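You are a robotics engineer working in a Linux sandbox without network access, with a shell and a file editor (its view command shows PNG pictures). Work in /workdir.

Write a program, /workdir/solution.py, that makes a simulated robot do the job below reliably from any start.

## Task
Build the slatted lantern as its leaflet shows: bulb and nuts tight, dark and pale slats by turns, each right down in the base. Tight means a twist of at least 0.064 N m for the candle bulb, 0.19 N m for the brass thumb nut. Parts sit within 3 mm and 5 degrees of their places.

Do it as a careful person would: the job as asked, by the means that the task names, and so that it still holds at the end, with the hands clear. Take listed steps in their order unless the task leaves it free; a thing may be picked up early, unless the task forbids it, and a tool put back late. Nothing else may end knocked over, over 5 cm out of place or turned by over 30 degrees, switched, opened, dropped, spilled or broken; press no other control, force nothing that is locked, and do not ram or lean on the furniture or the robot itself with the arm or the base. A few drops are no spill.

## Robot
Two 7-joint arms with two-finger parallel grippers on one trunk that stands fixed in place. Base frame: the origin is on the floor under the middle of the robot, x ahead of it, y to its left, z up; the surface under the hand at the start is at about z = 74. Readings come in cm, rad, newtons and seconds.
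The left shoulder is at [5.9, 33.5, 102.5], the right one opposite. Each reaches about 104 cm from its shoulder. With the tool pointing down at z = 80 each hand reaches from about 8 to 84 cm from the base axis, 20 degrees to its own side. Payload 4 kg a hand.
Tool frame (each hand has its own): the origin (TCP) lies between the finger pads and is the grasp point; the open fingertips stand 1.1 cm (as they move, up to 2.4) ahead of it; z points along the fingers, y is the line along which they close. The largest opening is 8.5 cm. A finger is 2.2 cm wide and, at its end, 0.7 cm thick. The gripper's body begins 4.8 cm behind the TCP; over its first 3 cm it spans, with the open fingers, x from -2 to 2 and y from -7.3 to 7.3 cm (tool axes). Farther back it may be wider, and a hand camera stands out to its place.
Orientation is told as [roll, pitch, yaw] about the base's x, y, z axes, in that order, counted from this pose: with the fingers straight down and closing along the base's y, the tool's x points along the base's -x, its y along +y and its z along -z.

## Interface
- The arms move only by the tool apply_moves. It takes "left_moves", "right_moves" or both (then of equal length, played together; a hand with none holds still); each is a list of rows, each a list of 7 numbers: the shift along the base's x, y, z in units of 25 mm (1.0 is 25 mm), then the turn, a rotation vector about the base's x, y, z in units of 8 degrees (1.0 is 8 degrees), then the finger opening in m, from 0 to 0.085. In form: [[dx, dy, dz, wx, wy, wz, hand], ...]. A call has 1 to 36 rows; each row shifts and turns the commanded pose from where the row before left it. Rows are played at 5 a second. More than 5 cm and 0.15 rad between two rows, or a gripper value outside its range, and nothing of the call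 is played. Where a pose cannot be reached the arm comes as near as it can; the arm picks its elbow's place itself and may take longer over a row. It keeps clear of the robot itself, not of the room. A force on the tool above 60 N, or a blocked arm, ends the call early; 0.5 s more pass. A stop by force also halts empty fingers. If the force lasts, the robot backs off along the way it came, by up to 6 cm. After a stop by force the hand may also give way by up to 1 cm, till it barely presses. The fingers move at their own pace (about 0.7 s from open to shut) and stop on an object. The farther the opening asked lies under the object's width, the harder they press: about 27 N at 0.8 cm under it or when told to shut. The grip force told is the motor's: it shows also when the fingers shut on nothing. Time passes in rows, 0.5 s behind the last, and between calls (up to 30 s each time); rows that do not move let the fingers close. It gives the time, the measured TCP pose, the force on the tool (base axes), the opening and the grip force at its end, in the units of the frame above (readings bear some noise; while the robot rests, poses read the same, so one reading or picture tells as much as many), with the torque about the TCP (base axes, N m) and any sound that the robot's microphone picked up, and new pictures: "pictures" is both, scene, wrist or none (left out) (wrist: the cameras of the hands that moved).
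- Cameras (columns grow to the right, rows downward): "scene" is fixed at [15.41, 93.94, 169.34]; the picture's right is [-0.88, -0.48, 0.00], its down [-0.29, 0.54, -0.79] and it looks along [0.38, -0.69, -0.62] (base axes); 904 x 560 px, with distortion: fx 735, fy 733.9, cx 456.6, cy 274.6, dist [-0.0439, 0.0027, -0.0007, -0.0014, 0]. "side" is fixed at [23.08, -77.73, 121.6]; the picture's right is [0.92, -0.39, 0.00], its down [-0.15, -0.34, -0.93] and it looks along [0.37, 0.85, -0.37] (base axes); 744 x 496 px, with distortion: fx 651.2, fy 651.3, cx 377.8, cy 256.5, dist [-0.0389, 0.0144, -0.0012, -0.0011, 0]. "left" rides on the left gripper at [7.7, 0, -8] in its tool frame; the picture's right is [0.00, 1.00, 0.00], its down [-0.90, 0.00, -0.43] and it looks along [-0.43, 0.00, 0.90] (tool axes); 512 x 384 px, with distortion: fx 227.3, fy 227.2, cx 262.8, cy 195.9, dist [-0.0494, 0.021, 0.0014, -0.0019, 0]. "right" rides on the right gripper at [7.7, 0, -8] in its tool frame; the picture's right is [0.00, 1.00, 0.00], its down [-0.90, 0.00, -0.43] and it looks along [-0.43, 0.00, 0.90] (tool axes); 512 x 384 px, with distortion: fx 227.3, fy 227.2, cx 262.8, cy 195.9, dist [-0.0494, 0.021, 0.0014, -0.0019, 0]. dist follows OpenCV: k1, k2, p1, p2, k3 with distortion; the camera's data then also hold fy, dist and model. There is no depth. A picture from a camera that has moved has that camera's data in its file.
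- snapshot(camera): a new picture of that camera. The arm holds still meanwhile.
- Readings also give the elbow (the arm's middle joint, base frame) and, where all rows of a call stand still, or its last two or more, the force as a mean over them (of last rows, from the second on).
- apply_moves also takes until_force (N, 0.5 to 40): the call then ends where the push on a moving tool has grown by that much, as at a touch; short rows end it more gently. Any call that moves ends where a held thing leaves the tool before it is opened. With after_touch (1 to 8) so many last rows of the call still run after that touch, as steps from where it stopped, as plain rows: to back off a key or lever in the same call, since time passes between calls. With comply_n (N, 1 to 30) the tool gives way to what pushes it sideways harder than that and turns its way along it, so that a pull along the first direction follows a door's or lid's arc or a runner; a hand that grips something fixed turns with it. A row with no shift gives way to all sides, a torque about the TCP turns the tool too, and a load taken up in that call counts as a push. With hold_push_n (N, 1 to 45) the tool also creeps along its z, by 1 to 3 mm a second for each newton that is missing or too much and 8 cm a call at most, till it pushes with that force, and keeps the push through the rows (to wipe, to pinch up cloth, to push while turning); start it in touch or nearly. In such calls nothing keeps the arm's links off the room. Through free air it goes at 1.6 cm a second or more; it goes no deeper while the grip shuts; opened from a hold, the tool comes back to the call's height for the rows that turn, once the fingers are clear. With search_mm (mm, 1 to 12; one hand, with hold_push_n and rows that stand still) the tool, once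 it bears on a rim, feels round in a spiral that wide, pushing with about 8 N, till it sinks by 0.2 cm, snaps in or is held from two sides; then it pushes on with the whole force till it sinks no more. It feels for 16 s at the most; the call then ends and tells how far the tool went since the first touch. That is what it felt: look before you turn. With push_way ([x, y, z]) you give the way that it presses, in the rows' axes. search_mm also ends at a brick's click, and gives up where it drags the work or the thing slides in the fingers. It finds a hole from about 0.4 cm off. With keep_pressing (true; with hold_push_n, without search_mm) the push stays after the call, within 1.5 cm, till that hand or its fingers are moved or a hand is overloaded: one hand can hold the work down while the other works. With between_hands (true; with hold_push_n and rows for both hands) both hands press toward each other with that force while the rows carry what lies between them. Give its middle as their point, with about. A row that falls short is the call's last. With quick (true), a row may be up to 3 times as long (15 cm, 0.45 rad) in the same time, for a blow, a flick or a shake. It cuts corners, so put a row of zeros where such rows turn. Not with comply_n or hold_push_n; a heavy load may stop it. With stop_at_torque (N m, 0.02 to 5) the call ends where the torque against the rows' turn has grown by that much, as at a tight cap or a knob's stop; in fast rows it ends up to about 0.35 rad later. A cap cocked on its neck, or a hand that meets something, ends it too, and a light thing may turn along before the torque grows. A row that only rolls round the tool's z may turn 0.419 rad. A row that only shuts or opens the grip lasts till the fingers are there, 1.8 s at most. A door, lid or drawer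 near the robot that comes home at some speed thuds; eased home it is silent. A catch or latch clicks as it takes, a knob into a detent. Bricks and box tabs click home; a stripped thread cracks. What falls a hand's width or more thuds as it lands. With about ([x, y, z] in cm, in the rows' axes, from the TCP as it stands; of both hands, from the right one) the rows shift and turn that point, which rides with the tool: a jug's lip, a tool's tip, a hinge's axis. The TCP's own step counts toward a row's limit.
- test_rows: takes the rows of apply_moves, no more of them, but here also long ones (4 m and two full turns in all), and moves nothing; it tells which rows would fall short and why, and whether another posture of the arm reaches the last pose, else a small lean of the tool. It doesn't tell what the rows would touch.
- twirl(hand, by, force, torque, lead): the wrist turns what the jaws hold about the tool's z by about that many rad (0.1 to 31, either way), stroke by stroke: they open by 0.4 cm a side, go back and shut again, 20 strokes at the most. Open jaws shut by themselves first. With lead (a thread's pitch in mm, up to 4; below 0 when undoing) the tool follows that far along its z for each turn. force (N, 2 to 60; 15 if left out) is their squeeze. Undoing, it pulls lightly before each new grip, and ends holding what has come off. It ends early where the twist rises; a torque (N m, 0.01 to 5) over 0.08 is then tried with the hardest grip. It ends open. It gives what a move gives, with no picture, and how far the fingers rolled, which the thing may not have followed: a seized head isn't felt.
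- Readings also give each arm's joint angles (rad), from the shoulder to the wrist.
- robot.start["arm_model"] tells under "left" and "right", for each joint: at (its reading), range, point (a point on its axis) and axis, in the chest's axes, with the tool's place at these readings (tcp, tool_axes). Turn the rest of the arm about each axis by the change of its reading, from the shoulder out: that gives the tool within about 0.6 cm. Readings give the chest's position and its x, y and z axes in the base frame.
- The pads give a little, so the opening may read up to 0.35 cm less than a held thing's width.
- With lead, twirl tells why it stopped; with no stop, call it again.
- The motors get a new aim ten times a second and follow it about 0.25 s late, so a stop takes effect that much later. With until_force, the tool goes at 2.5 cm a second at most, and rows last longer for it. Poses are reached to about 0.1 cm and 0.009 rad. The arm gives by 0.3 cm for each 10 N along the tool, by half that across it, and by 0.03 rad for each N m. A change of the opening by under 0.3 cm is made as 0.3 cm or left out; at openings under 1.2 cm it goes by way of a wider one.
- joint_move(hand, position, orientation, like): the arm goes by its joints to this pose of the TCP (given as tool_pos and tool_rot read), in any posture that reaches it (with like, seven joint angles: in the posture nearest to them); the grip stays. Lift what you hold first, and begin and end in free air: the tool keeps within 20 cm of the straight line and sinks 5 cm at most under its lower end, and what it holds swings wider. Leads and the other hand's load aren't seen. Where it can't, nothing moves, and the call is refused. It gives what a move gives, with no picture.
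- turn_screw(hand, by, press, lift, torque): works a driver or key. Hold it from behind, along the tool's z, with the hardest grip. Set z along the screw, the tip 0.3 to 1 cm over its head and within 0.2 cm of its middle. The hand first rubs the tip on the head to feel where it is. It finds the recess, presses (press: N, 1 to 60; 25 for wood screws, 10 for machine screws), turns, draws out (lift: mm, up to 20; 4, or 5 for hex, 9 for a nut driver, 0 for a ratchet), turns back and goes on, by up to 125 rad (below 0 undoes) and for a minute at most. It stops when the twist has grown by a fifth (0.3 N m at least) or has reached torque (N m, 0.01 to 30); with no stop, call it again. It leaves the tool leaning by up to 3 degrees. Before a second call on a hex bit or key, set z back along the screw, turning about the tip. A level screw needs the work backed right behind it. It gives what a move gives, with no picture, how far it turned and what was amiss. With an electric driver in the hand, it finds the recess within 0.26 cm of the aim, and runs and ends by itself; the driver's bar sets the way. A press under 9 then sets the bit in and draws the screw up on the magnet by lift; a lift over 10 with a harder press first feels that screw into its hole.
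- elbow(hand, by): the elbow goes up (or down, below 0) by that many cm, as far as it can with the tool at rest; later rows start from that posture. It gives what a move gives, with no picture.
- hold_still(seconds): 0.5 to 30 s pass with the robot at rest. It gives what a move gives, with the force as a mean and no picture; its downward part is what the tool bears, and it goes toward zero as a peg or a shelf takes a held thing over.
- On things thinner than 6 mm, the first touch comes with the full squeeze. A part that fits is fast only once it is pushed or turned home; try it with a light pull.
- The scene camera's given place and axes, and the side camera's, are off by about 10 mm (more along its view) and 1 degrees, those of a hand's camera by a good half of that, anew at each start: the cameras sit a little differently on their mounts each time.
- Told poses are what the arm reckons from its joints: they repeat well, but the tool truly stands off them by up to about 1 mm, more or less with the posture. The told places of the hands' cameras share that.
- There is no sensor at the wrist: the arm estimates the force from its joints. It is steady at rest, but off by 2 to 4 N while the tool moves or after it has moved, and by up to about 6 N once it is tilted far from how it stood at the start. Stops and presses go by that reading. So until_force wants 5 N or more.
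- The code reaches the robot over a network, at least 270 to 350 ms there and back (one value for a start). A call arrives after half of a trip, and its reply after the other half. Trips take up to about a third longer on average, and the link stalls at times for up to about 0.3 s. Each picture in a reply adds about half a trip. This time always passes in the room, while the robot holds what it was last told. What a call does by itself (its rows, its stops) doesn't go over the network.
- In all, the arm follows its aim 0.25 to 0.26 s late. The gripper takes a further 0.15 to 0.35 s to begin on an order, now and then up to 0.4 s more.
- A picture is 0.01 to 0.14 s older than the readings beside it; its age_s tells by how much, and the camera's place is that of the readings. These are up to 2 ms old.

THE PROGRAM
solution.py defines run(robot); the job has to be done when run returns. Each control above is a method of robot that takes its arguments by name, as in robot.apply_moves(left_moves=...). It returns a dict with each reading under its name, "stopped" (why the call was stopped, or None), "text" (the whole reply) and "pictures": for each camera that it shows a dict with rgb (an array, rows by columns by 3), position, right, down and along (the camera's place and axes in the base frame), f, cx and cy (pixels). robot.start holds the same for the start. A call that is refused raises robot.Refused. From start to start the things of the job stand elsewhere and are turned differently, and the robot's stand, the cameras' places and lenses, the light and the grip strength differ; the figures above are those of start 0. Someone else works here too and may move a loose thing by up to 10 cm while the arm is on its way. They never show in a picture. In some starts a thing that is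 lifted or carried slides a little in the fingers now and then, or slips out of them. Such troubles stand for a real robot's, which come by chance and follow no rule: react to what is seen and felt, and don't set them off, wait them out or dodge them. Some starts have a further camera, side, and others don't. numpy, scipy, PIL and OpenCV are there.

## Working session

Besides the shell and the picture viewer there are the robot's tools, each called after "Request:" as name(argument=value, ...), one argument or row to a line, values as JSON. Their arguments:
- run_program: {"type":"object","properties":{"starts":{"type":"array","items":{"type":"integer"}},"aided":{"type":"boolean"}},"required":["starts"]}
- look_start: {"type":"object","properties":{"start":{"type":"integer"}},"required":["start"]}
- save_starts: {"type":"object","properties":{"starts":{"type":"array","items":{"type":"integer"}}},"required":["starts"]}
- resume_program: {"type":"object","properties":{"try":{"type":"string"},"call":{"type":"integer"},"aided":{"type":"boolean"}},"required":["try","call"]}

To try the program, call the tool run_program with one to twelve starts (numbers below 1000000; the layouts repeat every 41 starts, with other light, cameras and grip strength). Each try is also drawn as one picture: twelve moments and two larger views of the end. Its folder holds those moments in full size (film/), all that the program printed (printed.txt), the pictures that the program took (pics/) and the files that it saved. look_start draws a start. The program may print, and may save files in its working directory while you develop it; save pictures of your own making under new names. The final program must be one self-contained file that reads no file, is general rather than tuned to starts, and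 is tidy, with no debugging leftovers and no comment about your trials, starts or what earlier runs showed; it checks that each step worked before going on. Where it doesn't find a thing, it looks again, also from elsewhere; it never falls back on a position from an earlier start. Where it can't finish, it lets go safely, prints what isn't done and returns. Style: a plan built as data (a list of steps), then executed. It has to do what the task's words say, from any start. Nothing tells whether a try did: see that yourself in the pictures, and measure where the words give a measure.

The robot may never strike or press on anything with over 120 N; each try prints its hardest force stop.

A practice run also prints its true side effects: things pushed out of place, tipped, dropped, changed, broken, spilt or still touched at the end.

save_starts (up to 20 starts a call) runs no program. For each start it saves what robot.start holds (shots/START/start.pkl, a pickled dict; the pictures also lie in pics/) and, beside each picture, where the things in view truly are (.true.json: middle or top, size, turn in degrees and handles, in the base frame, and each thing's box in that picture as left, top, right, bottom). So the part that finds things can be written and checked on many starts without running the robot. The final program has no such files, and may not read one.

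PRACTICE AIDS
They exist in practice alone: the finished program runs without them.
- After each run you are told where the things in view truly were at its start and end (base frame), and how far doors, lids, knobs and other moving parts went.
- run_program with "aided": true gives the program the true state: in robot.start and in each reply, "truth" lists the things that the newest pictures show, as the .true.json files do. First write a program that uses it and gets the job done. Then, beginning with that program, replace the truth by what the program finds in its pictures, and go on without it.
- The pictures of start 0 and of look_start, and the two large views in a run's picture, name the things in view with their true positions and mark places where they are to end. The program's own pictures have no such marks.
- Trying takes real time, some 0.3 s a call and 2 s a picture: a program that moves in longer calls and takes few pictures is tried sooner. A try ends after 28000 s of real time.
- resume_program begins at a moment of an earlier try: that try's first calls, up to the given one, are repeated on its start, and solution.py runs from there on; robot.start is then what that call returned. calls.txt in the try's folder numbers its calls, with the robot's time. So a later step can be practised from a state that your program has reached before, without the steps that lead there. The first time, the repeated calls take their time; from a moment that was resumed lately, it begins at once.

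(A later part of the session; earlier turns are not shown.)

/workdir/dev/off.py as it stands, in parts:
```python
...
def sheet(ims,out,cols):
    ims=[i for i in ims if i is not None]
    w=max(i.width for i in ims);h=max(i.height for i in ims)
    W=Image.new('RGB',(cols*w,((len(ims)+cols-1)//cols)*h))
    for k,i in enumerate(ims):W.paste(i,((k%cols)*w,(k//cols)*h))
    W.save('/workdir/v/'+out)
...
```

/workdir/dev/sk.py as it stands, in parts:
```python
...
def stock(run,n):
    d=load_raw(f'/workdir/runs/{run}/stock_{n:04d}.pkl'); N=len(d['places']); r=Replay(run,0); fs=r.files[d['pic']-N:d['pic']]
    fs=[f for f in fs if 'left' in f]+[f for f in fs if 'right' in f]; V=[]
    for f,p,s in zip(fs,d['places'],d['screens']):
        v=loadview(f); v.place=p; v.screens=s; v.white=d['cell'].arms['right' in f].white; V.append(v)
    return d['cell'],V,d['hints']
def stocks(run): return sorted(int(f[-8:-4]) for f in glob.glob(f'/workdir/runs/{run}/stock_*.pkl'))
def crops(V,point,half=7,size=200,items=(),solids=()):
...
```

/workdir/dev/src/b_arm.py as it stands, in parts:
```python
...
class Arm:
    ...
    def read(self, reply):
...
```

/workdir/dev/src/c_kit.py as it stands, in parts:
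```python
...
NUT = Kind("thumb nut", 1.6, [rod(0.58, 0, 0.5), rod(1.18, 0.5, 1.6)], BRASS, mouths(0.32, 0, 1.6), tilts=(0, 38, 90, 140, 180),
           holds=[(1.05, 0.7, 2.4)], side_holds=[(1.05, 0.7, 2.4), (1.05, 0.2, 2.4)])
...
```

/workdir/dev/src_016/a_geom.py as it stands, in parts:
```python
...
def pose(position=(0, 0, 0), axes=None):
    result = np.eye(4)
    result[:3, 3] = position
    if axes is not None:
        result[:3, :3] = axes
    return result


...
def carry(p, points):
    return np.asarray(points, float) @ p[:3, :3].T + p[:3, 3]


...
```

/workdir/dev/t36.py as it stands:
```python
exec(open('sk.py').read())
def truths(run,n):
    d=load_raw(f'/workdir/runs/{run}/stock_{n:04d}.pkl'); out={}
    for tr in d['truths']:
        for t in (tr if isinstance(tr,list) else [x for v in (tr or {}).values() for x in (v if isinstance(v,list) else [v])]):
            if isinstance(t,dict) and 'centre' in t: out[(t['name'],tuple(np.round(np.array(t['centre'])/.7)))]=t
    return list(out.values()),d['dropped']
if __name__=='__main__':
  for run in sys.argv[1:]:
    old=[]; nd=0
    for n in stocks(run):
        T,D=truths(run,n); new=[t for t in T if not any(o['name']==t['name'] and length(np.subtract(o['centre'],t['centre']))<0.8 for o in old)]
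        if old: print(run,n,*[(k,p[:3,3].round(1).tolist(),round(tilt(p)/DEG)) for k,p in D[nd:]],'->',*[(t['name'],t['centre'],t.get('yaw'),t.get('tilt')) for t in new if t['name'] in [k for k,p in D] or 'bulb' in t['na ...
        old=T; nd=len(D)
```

```bash
cd /workdir/dev; for s in 88 97 121 84; do echo == $s; awk '/^STEP 10 /,/^STEP 18 /' ../runs/020_start$s/log.txt | grep -E "^STEP|is_tight|stroke|^[a-z]|SOUND|pick|lower|sight.* lr" | cut -c1-175 | head -90; done
```

```text
== 88
STEP 10 call 217 t=540.0 real 1069: nut onto the far left rod
    pick 217 left [56.76 13.78 77.79] yaw 0 lean 15 held [-0.43  0.    2.73] yaw 0 lean 15 open 4.2 cost 0.20
    sight 234 lr thumb nut: [72.63  6.8  92.81] ax [1.9 0.1] tilt 2.0 hd -0.3 moved [-0.14  0.03 -0.05] 1.1deg merit 0.69 agr 0.71 seen 1.15 cpu 0.4 | top frame off [0.09 0.07
    lower 237 short 0.18 miss [-0.   -0.02] f [-1.7  0.4  6.5] op 2.41 
    sight 239 lr thumb nut: [72.73  6.79 92.05] ax [ 1.1 -0.1] tilt 1.1 hd -0.4 moved [-0.07  0.03 -0.05] 1.5deg merit 0.69 agr 0.70 seen 1.12 cpu 0.4 | top frame off [0.09 0.
    sight 243 lr thumb nut: [72.8   6.77 91.99] ax [0.5 0. ] tilt 0.5 hd -0.4 moved [-0.   -0.01  0.06] 0.5deg merit 0.73 agr 0.73 seen 1.62 cpu 0.3 | top frame off [0.08 0.05
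STEP 11 call 243 t=587.6 real 1148: screw the far left nut tight
    stroke left 9 [72.4   6.38 94.42] yaw -135 lean 20 cpu 0.1
    is_tight 290-298 -> True
    sight 301 lr thumb nut: [72.83  6.79 91.4 ] ax [-0.1  0.1] tilt 0.2 hd -0.4 moved [ 0.03  0.01 -0.06] 0.2deg merit 0.63 agr 0.70 seen 2.00 cpu 0.2 | top frame off [0.07 0.
STEP 12 call 301 t=764.9 real 1908: nut onto the far right rod
    pick 301 right [54.52 -5.63 77.82] yaw 0 lean 20 held [-0.57  0.    2.76] yaw 0 lean 20 open 4.2 cost 0.24
    sight 318 lr thumb nut: [72.8  -4.98 92.73] ax [ 0.4 -0.7] tilt 0.8 hd -15.3 moved [-0.05  0.16 -0.12] 0.9deg merit 0.73 agr 0.73 seen 1.22 cpu 0.4 | top frame off [0.06 0
    lower 321 short 0.11 miss [0.03 0.01] f [-2.3  1.5  6.2] op 2.48 
    sight 323 lr thumb nut: [72.75 -4.87 92.  ] ax [ 0.8 -0.7] tilt 1.0 hd -15.3 moved [-0.07 -0.06 -0.03] 0.5deg merit 0.70 agr 0.70 seen 1.22 cpu 0.3 | top frame off [0.07 0
    sight 327 lr thumb nut: [72.79 -4.89 91.95] ax [ 0.4 -0.1] tilt 0.4 hd -15.3 moved [-0.01 -0.07  0.03] 0.4deg merit 0.68 agr 0.68 seen 1.83 cpu 0.2 | top frame off [0.06 0
STEP 13 call 327 t=818.7 real 2002: screw the far right nut tight
    stroke right 9 [72.8  -5.53 94.43] yaw -90 lean 25 cpu 0.1
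    is_tight 376-388 -> True
    sight 391 lr thumb nut: [72.66 -5.06 91.35] ax [0.3 0.2] tilt 0.3 hd -15.3 moved [-0.14 -0.24 -0.12] 0.3deg merit 0.42 agr 0.71 seen 2.00 cpu 0.3 | top frame off [ 0.03 -0
screw the far right nut tight: the thumb nut is not seen in its place
    stroke right 9 [72.8  -5.53 94.43] yaw -90 lean 25 cpu 0.1
    is_tight 423-425 -> True
    sight 428 lr thumb nut: [72.67 -5.02 91.38] ax [0.  0.6] tilt 0.6 hd -15.3 moved [-0.13 -0.2  -0.08] 0.6deg merit 0.14 agr 0.68 seen 1.45 cpu 0.2 | top frame off [ 0.03 -0
STEP 14 call 428 t=1067.0 real 2719: nut onto the near left rod
    pick 428 right [ 71.59 -21.74  77.78] yaw -135 lean 5 held [-0.15  0.    2.72] yaw 0 lean 5 open 4.2 cost 1.24
    sight 442 lr thumb nut: [60.96  6.6  92.83] ax [0.9 1. ] tilt 1.3 hd 30.0 moved [-0.09 -0.03  0.06] 0.4deg merit 0.72 agr 0.72 seen 1.79 cpu 0.4 | top frame off [0.12 0.01
    sight 445 lr thumb nut: [61.18  6.78 92.71] ax [0.6 1.1] tilt 1.2 hd 30.1 moved [ 0.   -0.02  0.04] 0.3deg merit 0.73 agr 0.73 seen 1.79 cpu 0.4 | top frame off [0.12 0.01
    lower 446 short 0.11 miss [0.08 0.01] f [-0.3  0.5  8.1] op 2.37 
    sight 448 lr thumb nut: [61.23  6.82 92.07] ax [0.8 0.8] tilt 1.1 hd 30.0 moved [-0.06  0.02  0.03] 0.4deg merit 0.67 agr 0.67 seen 1.79 cpu 0.4 | top frame off [0.12 0.02
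    sight 452 lr thumb nut: [61.25  6.83 92.05] ax [0.8 0.2] tilt 0.8 hd 30.0 moved [0.05 0.05 0.13] 0.8deg merit 0.73 agr 0.73 seen 2.00 cpu 0.2 | top frame off [0.11 0.02 0.
STEP 15 call 452 t=1104.1 real 2799: screw the near left nut tight
    stroke left 21 [61.2   6.79 94.39] yaw -60 lean 0 cpu 0.1
    is_tight 474-478 -> True
    sight 481 lr thumb nut: [61.22  6.85 91.49] ax [ 0.1 -0.1] tilt 0.2 hd 30.0 moved [0.02 0.06 0.03] 0.2deg merit 0.32 agr 0.73 seen 1.00 cpu 0.2 | top frame off [ 0.05 -0.0
STEP 16 call 481 t=1224.6 real 3148: nut onto the near right rod
    pick 481 right [47.34 16.47 76.24] yaw 19 lean 62 held [1.09 0.   2.93] yaw 0 lean 30 open 4.2 cost 1.92
    sight 496 lr thumb nut: [ 72.01 -14.01  76.81] ax [-0.2 -0.8] tilt 0.8 hd -90.2 moved [0.06 0.05 0.06] 1.0deg merit 0.17 agr 0.50 seen 1.39 cpu 0.4 | top frame off [0.05 0
    lower 498 short 0.08 miss [0.05 0.05] f [-0.2  1.1  6. ] op 2.37 
    sight 500 lr thumb nut: [ 72.13 -13.94  75.13] ax [-0.5 -1.2] tilt 1.3 hd -90.4 moved [ 0.08  0.02 -0.01] 0.3deg merit 0.18 agr 0.44 seen 1.44 cpu 0.4 | top frame off [0.0
    pick 502 right [ 71.82 -14.    77.83] yaw -0 lean 11 held [-0.29  0.    2.7 ] yaw 0 lean 10 open 4.2 cost 0.37
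    sight 518 lr thumb nut: [61.04 -4.84 92.76] ax [1.7 0.1] tilt 1.7 hd -14.6 moved [ 0.05 -0.06  0.1 ] 0.2deg merit 0.65 agr 0.65 seen 1.56 cpu 0.4 | top frame off [0.09 0.0
    lower 520 short 0.49 miss [-0.04 -0.04] f [-0.8  0.2  1.3] op 2.37 TOUCH
    sight 522 lr thumb nut: [61.18 -4.84 92.42] ax [0.2 0.1] tilt 0.2 hd -14.5 moved [0.02 0.01 0.01] 0.1deg merit 0.64 agr 0.64 seen 1.53 cpu 0.4 | top frame off [0.08 0.02 0
    lower 524 short 0.18 miss [-0.08 -0.02] f [-1.5 -0.5  2.1] op 2.37 TOUCH
    sight 526 lr thumb nut: [61.1  -4.82 92.08] ax [0.9 0.1] tilt 0.9 hd -14.5 moved [-0.02  0.01 -0.02] 0.5deg merit 0.66 agr 0.66 seen 1.53 cpu 0.4 | top frame off [0.1  0.0
    sight 530 lr thumb nut: [61.16 -4.83 92.01] ax [ 0.6 -0.3] tilt 0.6 hd -14.5 moved [-0.03 -0.02  0.09] 0.6deg merit 0.49 agr 0.73 seen 1.98 cpu 0.3 | top frame off [0.1  0
STEP 17 call 530 t=1327.2 real 3319: screw the near right nut tight
    stroke left 21 [61.2  -4.81 94.39] yaw -75 lean 0 cpu 0.1
    is_tight 553-555 -> True
    sight 558 lr thumb nut: [61.14 -4.79 91.49] ax [-0.1 -0.1] tilt 0.1 hd -14.5 moved [-0.06  0.02  0.03] 0.1deg merit 0.58 agr 0.76 seen 1.00 cpu 0.2 | top frame off [0.04 0
STEP 18 call 558 t=1442.0 real 3636: dark slat into the far side
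== 97
STEP 10 call 223 t=553.0 real 1192: nut onto the far left rod
    pick 223 left [50.68 27.9  77.89] yaw 30 lean 15 held [-0.43  0.    2.73] yaw 0 lean 15 open 4.2 cost 0.26
    sight 238 lr thumb nut: [72.64  6.95 92.77] ax [ 1.  -0.1] tilt 1.0 hd 0.2 moved [-0.1   0.02 -0.04] 0.5deg merit 0.69 agr 0.69 seen 1.21 cpu 0.4 | top frame off [0.07 0.0
    lower 240 short 0.07 miss [-0.07  0.03] f [-1.3  1.4  2.6] op 2.55 
    sight 242 lr thumb nut: [72.71  6.78 92.13] ax [0.9 0.1] tilt 0.9 hd 0.2 moved [ 0.02 -0.06  0.03] 0.3deg merit 0.52 agr 0.65 seen 1.17 cpu 0.4 | top frame off [0.06 0.04 
    sight 246 lr thumb nut: [72.76  6.78 92.08] ax [0.3 0.1] tilt 0.3 hd 0.2 moved [ 0.   -0.04  0.05] 0.3deg merit 0.74 agr 0.74 seen 1.75 cpu 0.3 | top frame off [0.06 0.02 
STEP 11 call 246 t=600.5 real 1276: screw the far left nut tight
    stroke left 9 [72.35  6.41 94.52] yaw -135 lean 20 cpu 0.1
    is_tight 291-303 -> False
    is_tight 308-310 -> True
    sight 313 lr thumb nut: [72.77  6.78 91.45] ax [-0.1  0.2] tilt 0.2 hd 0.2 moved [ 0.02 -0.03 -0.12] 0.2deg merit 0.67 agr 0.67 seen 1.95 cpu 0.3 | top frame off [0.03 0.0
STEP 12 call 313 t=795.9 real 2046: nut onto the far right rod
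    pick 313 right [ 71.57 -16.79  77.92] yaw 120 lean 20 held [0.57 0.   2.76] yaw 0 lean 20 open 4.2 cost 1.59
    sight 330 lr thumb nut: [72.83 -4.65 92.92] ax [-1.9 -2.9] tilt 3.4 hd -119.8 moved [ 0.11 -0.04  0.07] 1.1deg merit 0.10 agr 0.43 seen 1.77 cpu 0.3 | top frame off [0.02 
    lower 334 short 0.16 miss [ 0.06 -0.06] f [-1.2 -2.4  6. ] op 2.35 
    sight 336 lr thumb nut: [72.74 -4.83 92.16] ax [-0.4 -0.6] tilt 0.7 hd -119.9 moved [-0.07  0.02 -0.03] 0.6deg merit 0.10 agr 0.36 seen 1.71 cpu 0.4 | top frame off [0.04 
    sight 340 lr thumb nut: [72.74 -4.88 92.09] ax [-0.1 -0. ] tilt 0.1 hd -119.9 moved [-0.01 -0.09  0.06] 0.1deg merit 0.57 agr 0.67 seen 1.96 cpu 0.3 | top frame off [0.04 
STEP 13 call 340 t=851.6 real 2146: screw the far right nut tight
    stroke right 9 [72.75 -5.49 94.53] yaw -90 lean 25 cpu 0.1
    is_tight 389-395 -> True
    sight 398 lr thumb nut: [72.62 -4.93 91.52] ax [-0.2 -0.1] tilt 0.2 hd -119.9 moved [-0.13 -0.15 -0.04] 0.2deg merit 0.10 agr 0.51 seen 1.00 cpu 0.2 | top frame off [-0.  
screw the far right nut tight: the thumb nut is not seen in its place
    stroke right 9 [72.75 -5.49 94.53] yaw -90 lean 25 cpu 0.1
    is_tight 431-437 -> True
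    sight 440 lr thumb nut: [72.65 -4.92 91.59] ax [-0.3 -0.2] tilt 0.4 hd -119.9 moved [-0.1  -0.13  0.02] 0.4deg merit 0.08 agr 0.42 seen 1.00 cpu 0.2 | top frame off [-0.02
screw the far right nut tight: the thumb nut is not seen in its place
    stroke right 9 [72.75 -5.49 94.53] yaw -90 lean 25 cpu 0.1
    is_tight 472-476 -> True
    sight 479 lr thumb nut: [72.64 -4.94 91.48] ax [0.  0.2] tilt 0.2 hd -119.9 moved [-0.11 -0.15 -0.09] 0.2deg merit 0.11 agr 0.54 seen 1.16 cpu 0.3 | top frame off [ 0.04 -
screw the far right nut tight: the thumb nut is not seen in its place
    stroke right 9 [72.75 -5.49 94.53] yaw -90 lean 25 cpu 0.1
    is_tight 511-517 -> True
    sight 520 lr thumb nut: [72.68 -4.92 91.56] ax [-0.4 -0.3] tilt 0.5 hd -119.9 moved [-0.07 -0.14 -0.01] 0.5deg merit 0.09 agr 0.47 seen 1.37 cpu 0.3 | top frame off [ 0.02
screw the far right nut tight: the thumb nut is not seen in its place
    stroke right 9 [72.75 -5.49 94.53] yaw -90 lean 25 cpu 0.1
    is_tight 553-559 -> True
    sight 562 lr thumb nut: [72.67 -4.95 91.48] ax [-0.2 -0.1] tilt 0.3 hd -119.9 moved [-0.08 -0.16 -0.08] 0.3deg merit 0.09 agr 0.47 seen 1.19 cpu 0.3 | top frame off [-0.01
screw the far right nut tight: the thumb nut is not seen in its place
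    stroke right 9 [72.75 -5.49 94.53] yaw -90 lean 25 cpu 0.1
    is_tight 594-600 -> True
    sight 603 lr thumb nut: [72.64 -4.95 91.51] ax [-0.2 -0. ] tilt 0.2 hd -119.9 moved [-0.11 -0.17 -0.05] 0.2deg merit 0.11 agr 0.55 seen 1.12 cpu 0.2 | top frame off [ 0.03
STEP 14 call 603 t=1427.7 real 3340: nut onto the near left rod
    pick 603 right [49.47 -6.67 76.98] yaw 177 lean 6 held [-0.84  0.    2.76] yaw 0 lean 30 open 4.2 cost 1.70
    sight 618 lr thumb nut: [61.12  6.83 92.83] ax [-3.6 -1.4] tilt 3.9 hd 15.2 moved [-0.16 -0.05 -0.04] 0.2deg merit 0.40 agr 0.59 seen 1.57 cpu 0.4 | top frame off [ 0.06 -
    lower 621 short 0.04 miss [0.08 0.14] f [1.7 0.5 6.6] op 2.35 
    sight 623 lr thumb nut: [61.2   6.88 92.1 ] ax [ 0.2 -0.1] tilt 0.2 hd 15.1 moved [-0.03 -0.07  0.04] 1.1deg merit 0.21 agr 0.63 seen 1.55 cpu 0.4 | top frame off [0.06 0.
    sight 627 lr thumb nut: [61.17  6.84 92.08] ax [0.6 0.2] tilt 0.7 hd 15.1 moved [0.01 0.02 0.05] 0.7deg merit 0.72 agr 0.72 seen 1.62 cpu 0.2 | top frame off [0.05 0.01 0.
STEP 15 call 627 t=1477.1 real 3418: screw the near left nut tight
    stroke left 21 [61.15  6.82 94.49] yaw -60 lean 0 cpu 0.1
    is_tight 649-653 -> True
    sight 656 lr thumb nut: [61.14  6.86 91.57] ax [ 0.1 -0.1] tilt 0.1 hd 15.1 moved [-0.02  0.04  0.  ] 0.1deg merit 0.33 agr 0.77 seen 1.00 cpu 0.2 | top frame off [0.04 0.
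STEP 16 call 656 t=1593.7 real 3742: nut onto the near right rod
nut onto the near right rod: the thumb nut cannot be taken as it lies
nut onto the near right rod: the thumb nut cannot be taken as it lies
nut onto the near right rod: the thumb nut cannot be taken as it lies
nut onto the near right rod: the thumb nut cannot be taken as it lies
nut onto the near right rod: the thumb nut cannot be taken as it lies
nut onto the near right rod: the thumb nut cannot be taken as it lies
nut onto the near right rod: the thumb nut cannot be taken as it lies
nut onto the near right rod: the thumb nut cannot be taken as it lies
STEP 17 call 833 t=2127.2 real 4904: let go
STEP 18 call 833 t=2127.2 real 4904: hands clear
== 121
STEP 10 call 327 t=836.2 real 1604: nut onto the far left rod
    pick 327 right [53.53  1.77 78.07] yaw 15 lean 20 held [-0.57  0.    2.76] yaw 0 lean 20 open 4.2 cost 0.22
nut onto the far left rod: the thumb nut is not where it was
    pick 357 left [51.25 16.72 78.07] yaw 0 lean 30 held [-0.84  0.    2.76] yaw 0 lean 30 open 4.2 cost 0.38
    sight 372 lr thumb nut: [72.84 -3.47 92.98] ax [ 0.4 -0.2] tilt 0.4 hd 0.2 moved [-0.01 -0.08 -0.11] 0.2deg merit 0.68 agr 0.68 seen 1.13 cpu 0.3 | top frame off [ 0.04  0
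    lower 376 short 0.02 miss [0.01 0.01] f [-0.7  1.5  4. ] op 2.52 
    sight 378 lr thumb nut: [72.88 -3.28 92.23] ax [ 0.5 -0.1] tilt 0.5 hd 0.2 moved [ 0.03 -0.01  0.04] 0.3deg merit 0.63 agr 0.63 seen 1.18 cpu 0.4 | top frame off [ 0.05  0
    sight 382 lr thumb nut: [72.88 -3.26 92.19] ax [ 0.6 -0.1] tilt 0.6 hd 0.2 moved [0.03 0.03 0.02] 0.6deg merit 0.76 agr 0.76 seen 1.75 cpu 0.2 | top frame off [ 0.04  0.07
STEP 11 call 382 t=937.6 real 1763: screw the far left nut tight
    stroke right 9 [72.85 -3.99 94.68] yaw -90 lean 25 cpu 0.1
    is_tight 432-434 -> True
    sight 437 lr thumb nut: [72.87 -3.4  91.62] ax [0.3 0.6] tilt 0.7 hd 0.2 moved [ 0.02 -0.11 -0.09] 0.7deg merit 0.16 agr 0.82 seen 1.00 cpu 0.2 | top frame off [-0.    0.0
STEP 12 call 437 t=1112.4 real 2493: nut onto the far right rod
    pick 437 right [55.99 -2.12 78.07] yaw -15 lean 30 held [-0.84  0.    2.76] yaw 0 lean 30 open 4.2 cost 0.60
    sight 453 lr thumb nut: [ 72.93 -14.98  93.04] ax [-1.8  1.1] tilt 2.1 hd -15.1 moved [ 0.1  -0.02  0.05] 1.3deg merit 0.74 agr 0.74 seen 1.21 cpu 0.3 | top frame off [0.0
    lower 455 short 0.42 miss [0.03 0.03] f [-0.6 -0.8  1.2] op 2.38 TOUCH
    sight 457 lr thumb nut: [ 72.86 -14.84  92.56] ax [0.5 0.8] tilt 1.0 hd -15.1 moved [-0.01  0.01 -0.04] 0.7deg merit 0.68 agr 0.68 seen 1.21 cpu 0.3 | top frame off [-0.01
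    lower 459 short 0.39 miss [0.01 0.02] f [ 0.7 -0.8  1.6] op 2.38 TOUCH
    sight 461 lr thumb nut: [ 72.85 -14.85  92.55] ax [0.7 0.6] tilt 0.9 hd -15.1 moved [ 0.    0.02 -0.02] 0.4deg merit 0.68 agr 0.68 seen 1.24 cpu 0.3 | top frame off [-0.01
    lower 463 short 0.05 miss [0.23 0.  ] f [-5.3 -2.4  3.5] op 2.38 
    sight 465 lr thumb nut: [ 73.05 -14.94  92.18] ax [0.7 0.8] tilt 1.1 hd -14.4 moved [-0.02 -0.06 -0.04] 0.5deg merit 0.59 agr 0.65 seen 1.18 cpu 0.3 | top frame off [ 0.09
    sight 469 lr thumb nut: [ 72.84 -14.86  92.22] ax [ 0.4 -0.2] tilt 0.4 hd -14.4 moved [0.   0.02 0.05] 0.4deg merit 0.71 agr 0.71 seen 1.92 cpu 0.2 | top frame off [ 0.02 
STEP 13 call 469 t=1176.3 real 2679: screw the far right nut tight
    stroke right 9 [ 72.83 -15.32  94.64] yaw -90 lean 15 cpu 0.1
    is_tight 517-529 -> True
    sight 532 lr thumb nut: [ 72.77 -14.98  91.64] ax [ 0.1 -0.2] tilt 0.2 hd -14.4 moved [-0.06 -0.09 -0.07] 0.2deg merit 0.74 agr 0.74 seen 2.00 cpu 0.2 | top frame off [ 0.
STEP 14 call 532 t=1352.1 real 3253: nut onto the near left rod
    pick 532 right [ 49.39 -17.08  77.04] yaw 0 lean 0 held [0.   0.   2.72] yaw 0 lean 0 open 4.2 cost 0.42
    sight 550 lr thumb nut: [61.09 -3.37 92.71] ax [ 1.6 -0.7] tilt 1.7 hd -30.3 moved [ 0.19 -0.15 -0.33] 0.7deg merit 0.29 agr 0.63 seen 1.79 cpu 0.4 | top frame off [0.05 0
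    lower 554 short 0.18 miss [-0.02  0.11] f [-0.5 -1.   5.9] op 2.38 
    sight 556 lr thumb nut: [61.26 -3.17 92.29] ax [ 0.4 -1.1] tilt 1.2 hd -30.3 moved [ 0.03 -0.01 -0.07] 0.4deg merit 0.50 agr 0.66 seen 1.79 cpu 0.4 | top frame off [0.05 0
    sight 560 lr thumb nut: [61.28 -3.21 92.24] ax [ 0.4 -0.3] tilt 0.6 hd -30.3 moved [0.04 0.06 0.07] 0.6deg merit 0.74 agr 0.74 seen 1.98 cpu 0.3 | top frame off [0.04 0.01
STEP 15 call 560 t=1407.5 real 3347: screw the near left nut tight
    stroke left 21 [61.25 -3.27 94.64] yaw -75 lean 0 cpu 0.1
    is_tight 582-590 -> True
    sight 593 lr thumb nut: [61.31 -3.21 91.69] ax [-0.  -0.1] tilt 0.1 hd -30.3 moved [ 0.06  0.06 -0.02] 0.1deg merit 0.32 agr 0.74 seen 1.00 cpu 0.2 | top frame off [ 0.05 
STEP 16 call 593 t=1537.8 real 3730: nut onto the near right rod
    pick 593 right [ 70.05 -31.24  78.01] yaw -135 lean 10 held [-0.29  0.    2.7 ] yaw 0 lean 10 open 3.0999999999999996 cost 2.25
    sight 608 lr thumb nut: [ 61.23 -14.98  92.96] ax [0.7 0.1] tilt 0.7 hd -15.1 moved [ 0.12 -0.09  0.02] 0.2deg merit 0.73 agr 0.73 seen 2.00 cpu 0.4 | top frame off [0.02 
    lower 610 short 0.13 miss [ 0.04 -0.  ] f [-0.4 -0.5  0.8] op 2.38 TOUCH
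    sight 612 lr thumb nut: [ 61.21 -14.82  92.21] ax [ 0.5 -0.2] tilt 0.5 hd -15.2 moved [-0.06  0.05 -0.09] 0.3deg merit 0.70 agr 0.70 seen 2.00 cpu 0.4 | top frame off [ 0.
    sight 616 lr thumb nut: [ 61.13 -14.8   92.27] ax [ 0.7 -0.2] tilt 0.7 hd -15.2 moved [-0.1   0.08  0.1 ] 0.7deg merit 0.80 agr 0.80 seen 2.00 cpu 0.3 | top frame off [ 0.
STEP 17 call 616 t=1584.0 real 3816: screw the near right nut tight
    stroke right 21 [ 61.23 -14.87  94.64] yaw 15 lean 0 cpu 0.1
    is_tight 637-641 -> True
    sight 644 lr thumb nut: [ 61.18 -14.86  91.65] ax [ 0.5 -0. ] tilt 0.5 hd -15.2 moved [-0.06  0.01 -0.06] 0.5deg merit 0.75 agr 0.75 seen 2.00 cpu 0.2 | top frame off [ 0.
STEP 18 call 644 t=1695.3 real 4191: dark slat into the far side
== 84
STEP 10 call 241 t=594.4 real 1326: nut onto the far left rod
    pick 241 left [53.3  27.84 77.87] yaw 30 lean 15 held [-0.43  0.    2.73] yaw 0 lean 15 open 4.2 cost 0.22
    sight 255 lr thumb nut: [72.75 11.77 92.85] ax [ 1. -0.] tilt 1.0 hd 15.1 moved [-0.14  0.05 -0.16] 0.7deg merit 0.13 agr 0.63 seen 1.28 cpu 0.4 | top frame off [0.11 0.04
    lower 260 short 0.10 miss [0.02 0.03] f [-2.   4.1  3.5] op 2.39 
    sight 262 lr thumb nut: [72.85 11.72 92.11] ax [1.1 0.1] tilt 1.1 hd 15.0 moved [ 0.   -0.05  0.  ] 0.3deg merit 0.13 agr 0.60 seen 1.27 cpu 0.4 | top frame off [0.1  0.01
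    sight 266 lr thumb nut: [72.91 11.75 92.08] ax [0.5 0.1] tilt 0.5 hd 15.0 moved [0.09 0.01 0.08] 0.5deg merit 0.55 agr 0.73 seen 1.84 cpu 0.3 | top frame off [0.12 0.05 0.
STEP 11 call 266 t=630.0 real 1403: screw the far left nut tight
    stroke left 9 [72.52 11.43 94.47] yaw -135 lean 15 cpu 0.2
    is_tight 314-320 -> True
    sight 323 lr thumb nut: [72.86 11.73 91.47] ax [-0.1  0.1] tilt 0.1 hd 15.0 moved [ 0.03 -0.01 -0.07] 0.1deg merit 0.66 agr 0.66 seen 2.00 cpu 0.2 | top frame off [0.04 0.
STEP 12 call 323 t=800.8 real 2142: nut onto the far right rod
    pick 323 right [ 82.25 -13.08  77.9 ] yaw -15 lean 30 held [-0.84  0.    2.76] yaw 0 lean 30 open 4.2 cost 0.28
    sight 340 lr thumb nut: [72.8   0.05 92.78] ax [0.4 0.5] tilt 0.6 hd -0.4 moved [-0.01 -0.04 -0.04] 0.2deg merit 0.14 agr 0.68 seen 1.14 cpu 0.4 | top frame off [ 0.03 -0.
    lower 342 short 0.07 miss [ 0.03 -0.1 ] f [-0.7 -0.7  4.5] op 2.37 
    sight 344 lr thumb nut: [72.88  0.05 92.07] ax [0.2 0.5] tilt 0.5 hd -0.2 moved [0.01 0.01 0.  ] 0.2deg merit 0.17 agr 0.68 seen 1.12 cpu 0.4 | top frame off [ 0.03 -0.08 
    sight 348 lr thumb nut: [72.76  0.07 92.09] ax [ 0.4 -0.1] tilt 0.4 hd -0.2 moved [-0.08 -0.07  0.08] 0.4deg merit 0.40 agr 0.69 seen 1.68 cpu 0.3 | top frame off [ 0.03 -
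STEP 13 call 348 t=853.3 real 2228: screw the far right nut tight
    stroke left 6 [72.28 -0.01 94.5 ] yaw -165 lean 20 cpu 0.2
    is_tight 414-418 -> True
    sight 421 lr thumb nut: [72.78  0.12 91.69] ax [ 0.  -0.2] tilt 0.2 hd -0.2 moved [-0.06 -0.02  0.15] 0.2deg merit 0.28 agr 0.65 seen 1.00 cpu 0.2 | top frame off [ 0.01 -
STEP 14 call 421 t=1042.1 real 2830: nut onto the near left rod
    pick 421 left [57.32 -6.72 77.84] yaw 0 lean 10 held [-0.29  0.    2.7 ] yaw 0 lean 10 open 4.2 cost 0.68
    sight 435 lr thumb nut: [61.11 11.61 92.87] ax [1.4 0.7] tilt 1.6 hd 14.9 moved [-0.08 -0.08 -0.09] 1.0deg merit 0.13 agr 0.63 seen 2.00 cpu 0.4 | top frame off [ 0.11 -0.
    lower 438 short 0.08 miss [0.04 0.03] f [-0.7  1.5  2.8] op 2.44 
    sight 440 lr thumb nut: [61.26 11.82 92.1 ] ax [1.1 0.5] tilt 1.2 hd 15.0 moved [0.   0.06 0.02] 0.3deg merit 0.12 agr 0.62 seen 2.00 cpu 0.4 | top frame off [ 0.1  -0.06 
    sight 444 lr thumb nut: [61.27 11.83 92.11] ax [0.7 0. ] tilt 0.7 hd 15.0 moved [0.04 0.1  0.11] 0.7deg merit 0.70 agr 0.76 seen 2.00 cpu 0.3 | top frame off [ 0.11 -0.05 
STEP 15 call 444 t=1081.9 real 2902: screw the near left nut tight
    stroke left 21 [61.23 11.73 94.47] yaw -60 lean 0 cpu 0.1
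    is_tight 470-472 -> True
    sight 475 lr thumb nut: [61.27 11.81 91.49] ax [ 0.3 -0. ] tilt 0.3 hd 15.0 moved [ 0.04  0.08 -0.05] 0.3deg merit 0.68 agr 0.68 seen 2.00 cpu 0.2 | top frame off [ 0.02 -
STEP 16 call 475 t=1213.8 real 3309: nut onto the near right rod
nut onto the near right rod: the thumb nut cannot be taken as it lies
nut onto the near right rod: the thumb nut cannot be taken as it lies
nut onto the near right rod: the thumb nut cannot be taken as it lies
nut onto the near right rod: the thumb nut cannot be taken as it lies
nut onto the near right rod: the thumb nut cannot be taken as it lies
nut onto the near right rod: the thumb nut cannot be taken as it lies
nut onto the near right rod: the thumb nut cannot be taken as it lies
nut onto the near right rod: the thumb nut cannot be taken as it lies
STEP 17 call 652 t=1733.9 real 4669: let go
STEP 18 call 652 t=1733.9 real 4669: hands clear
```

```bash
cd /workdir/dev; export OMP_NUM_THREADS=1; grep -E "thumb nut \[|lantern \[" ../runs/020_start88/log.txt | cut -c1-120; grep -h -o -E "(brass collar|candle bulb|opal shade)[^;]*, 7[45]\.[0-9]\]" ../runs/*/*.txt | sort | uniq | head; python t36.py 018_start4 018_start16 018_start17 018_start18 019_start20 019_start21 019_start23 019_start25 | grep -o -E "\('[a-z ]*', \[[-0-9., ]*, 7[45]\.[0-9]*\], [-0-9.a-zA-Z]*, [-0-9.a-zA-Z]*\)" | sort | uniq | head -20; cat > t43.py <<'E'
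exec(open('sk.py').read())
ims=[]
for run in sys.argv[1:]:
    n=stocks(run)[1]; c,V,h=stock(run,n); b=c.bench
    g=carry(b.lantern,(5.8,-5.8,14)); ims+=crops(V,g+0.8*Z,2.5,210,[(NUT,pose(g))])[:12]
sheet(ims,'a.png',6)
E
python t43.py 020_start88 020_start97
```

```text
    survey cpu 36 lantern [67.    0.98 77.46] ax [0. 0.] tilt 0.0 hd -0.0
      thumb nut [57.19 13.78 75.06] ax [0. 0.] tilt 0.0 hd 0.0 0.79
      thumb nut [ 71.49 -21.84  75.06] ax [0. 0.] tilt 0.0 hd 0.0 0.79
      thumb nut [55.1  -5.63 75.06] ax [0. 0.] tilt 0.0 hd 0.0 0.76
      thumb nut [50.26 17.47 75.38] ax [-70.3 -19.6] tilt 92.4 hd -70.4 0.55
    survey cpu 2 lantern [67.    0.98 77.46] ax [0. 0.] tilt 0.0 hd -0.0
      thumb nut [ 71.49 -21.85  75.06] ax [0. 0.] tilt 0.0 hd 0.0 0.78
      thumb nut [72.72 -4.98 91.44] ax [ 0.6 -0.1] tilt 0.7 hd -15.3 0.71
      thumb nut [50.16 17.43 75.28] ax [-70.9 -18.9] tilt 92.5 hd -71.0 0.56
brass collar', 'centre': [76.0, 17.0, 75.9]
('brass collar', [70.0, 8.0, 75.9], -55.0, 0)
('corner sleeve', [59.1, 37.4, 75.9], 21.0, 90)
('corner sleeve', [60.4, 27.2, 75.9], -171.0, 90)
('corner sleeve', [61.5, 30.6, 75.9], -22.0, 90)
('corner sleeve', [62.2, 24.0, 75.9], -6.0, 90)
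('dark slat', [53.5, -9.4, 75.4], -7.0, 90)
('dark slat', [59.5, -37.9, 75.4], -2.0, 90)
('dark slat', [63.1, 20.2, 75.4], 14.0, 90)
('pale slat', [76.3, -22.0, 75.4], -69.0, 90)
```

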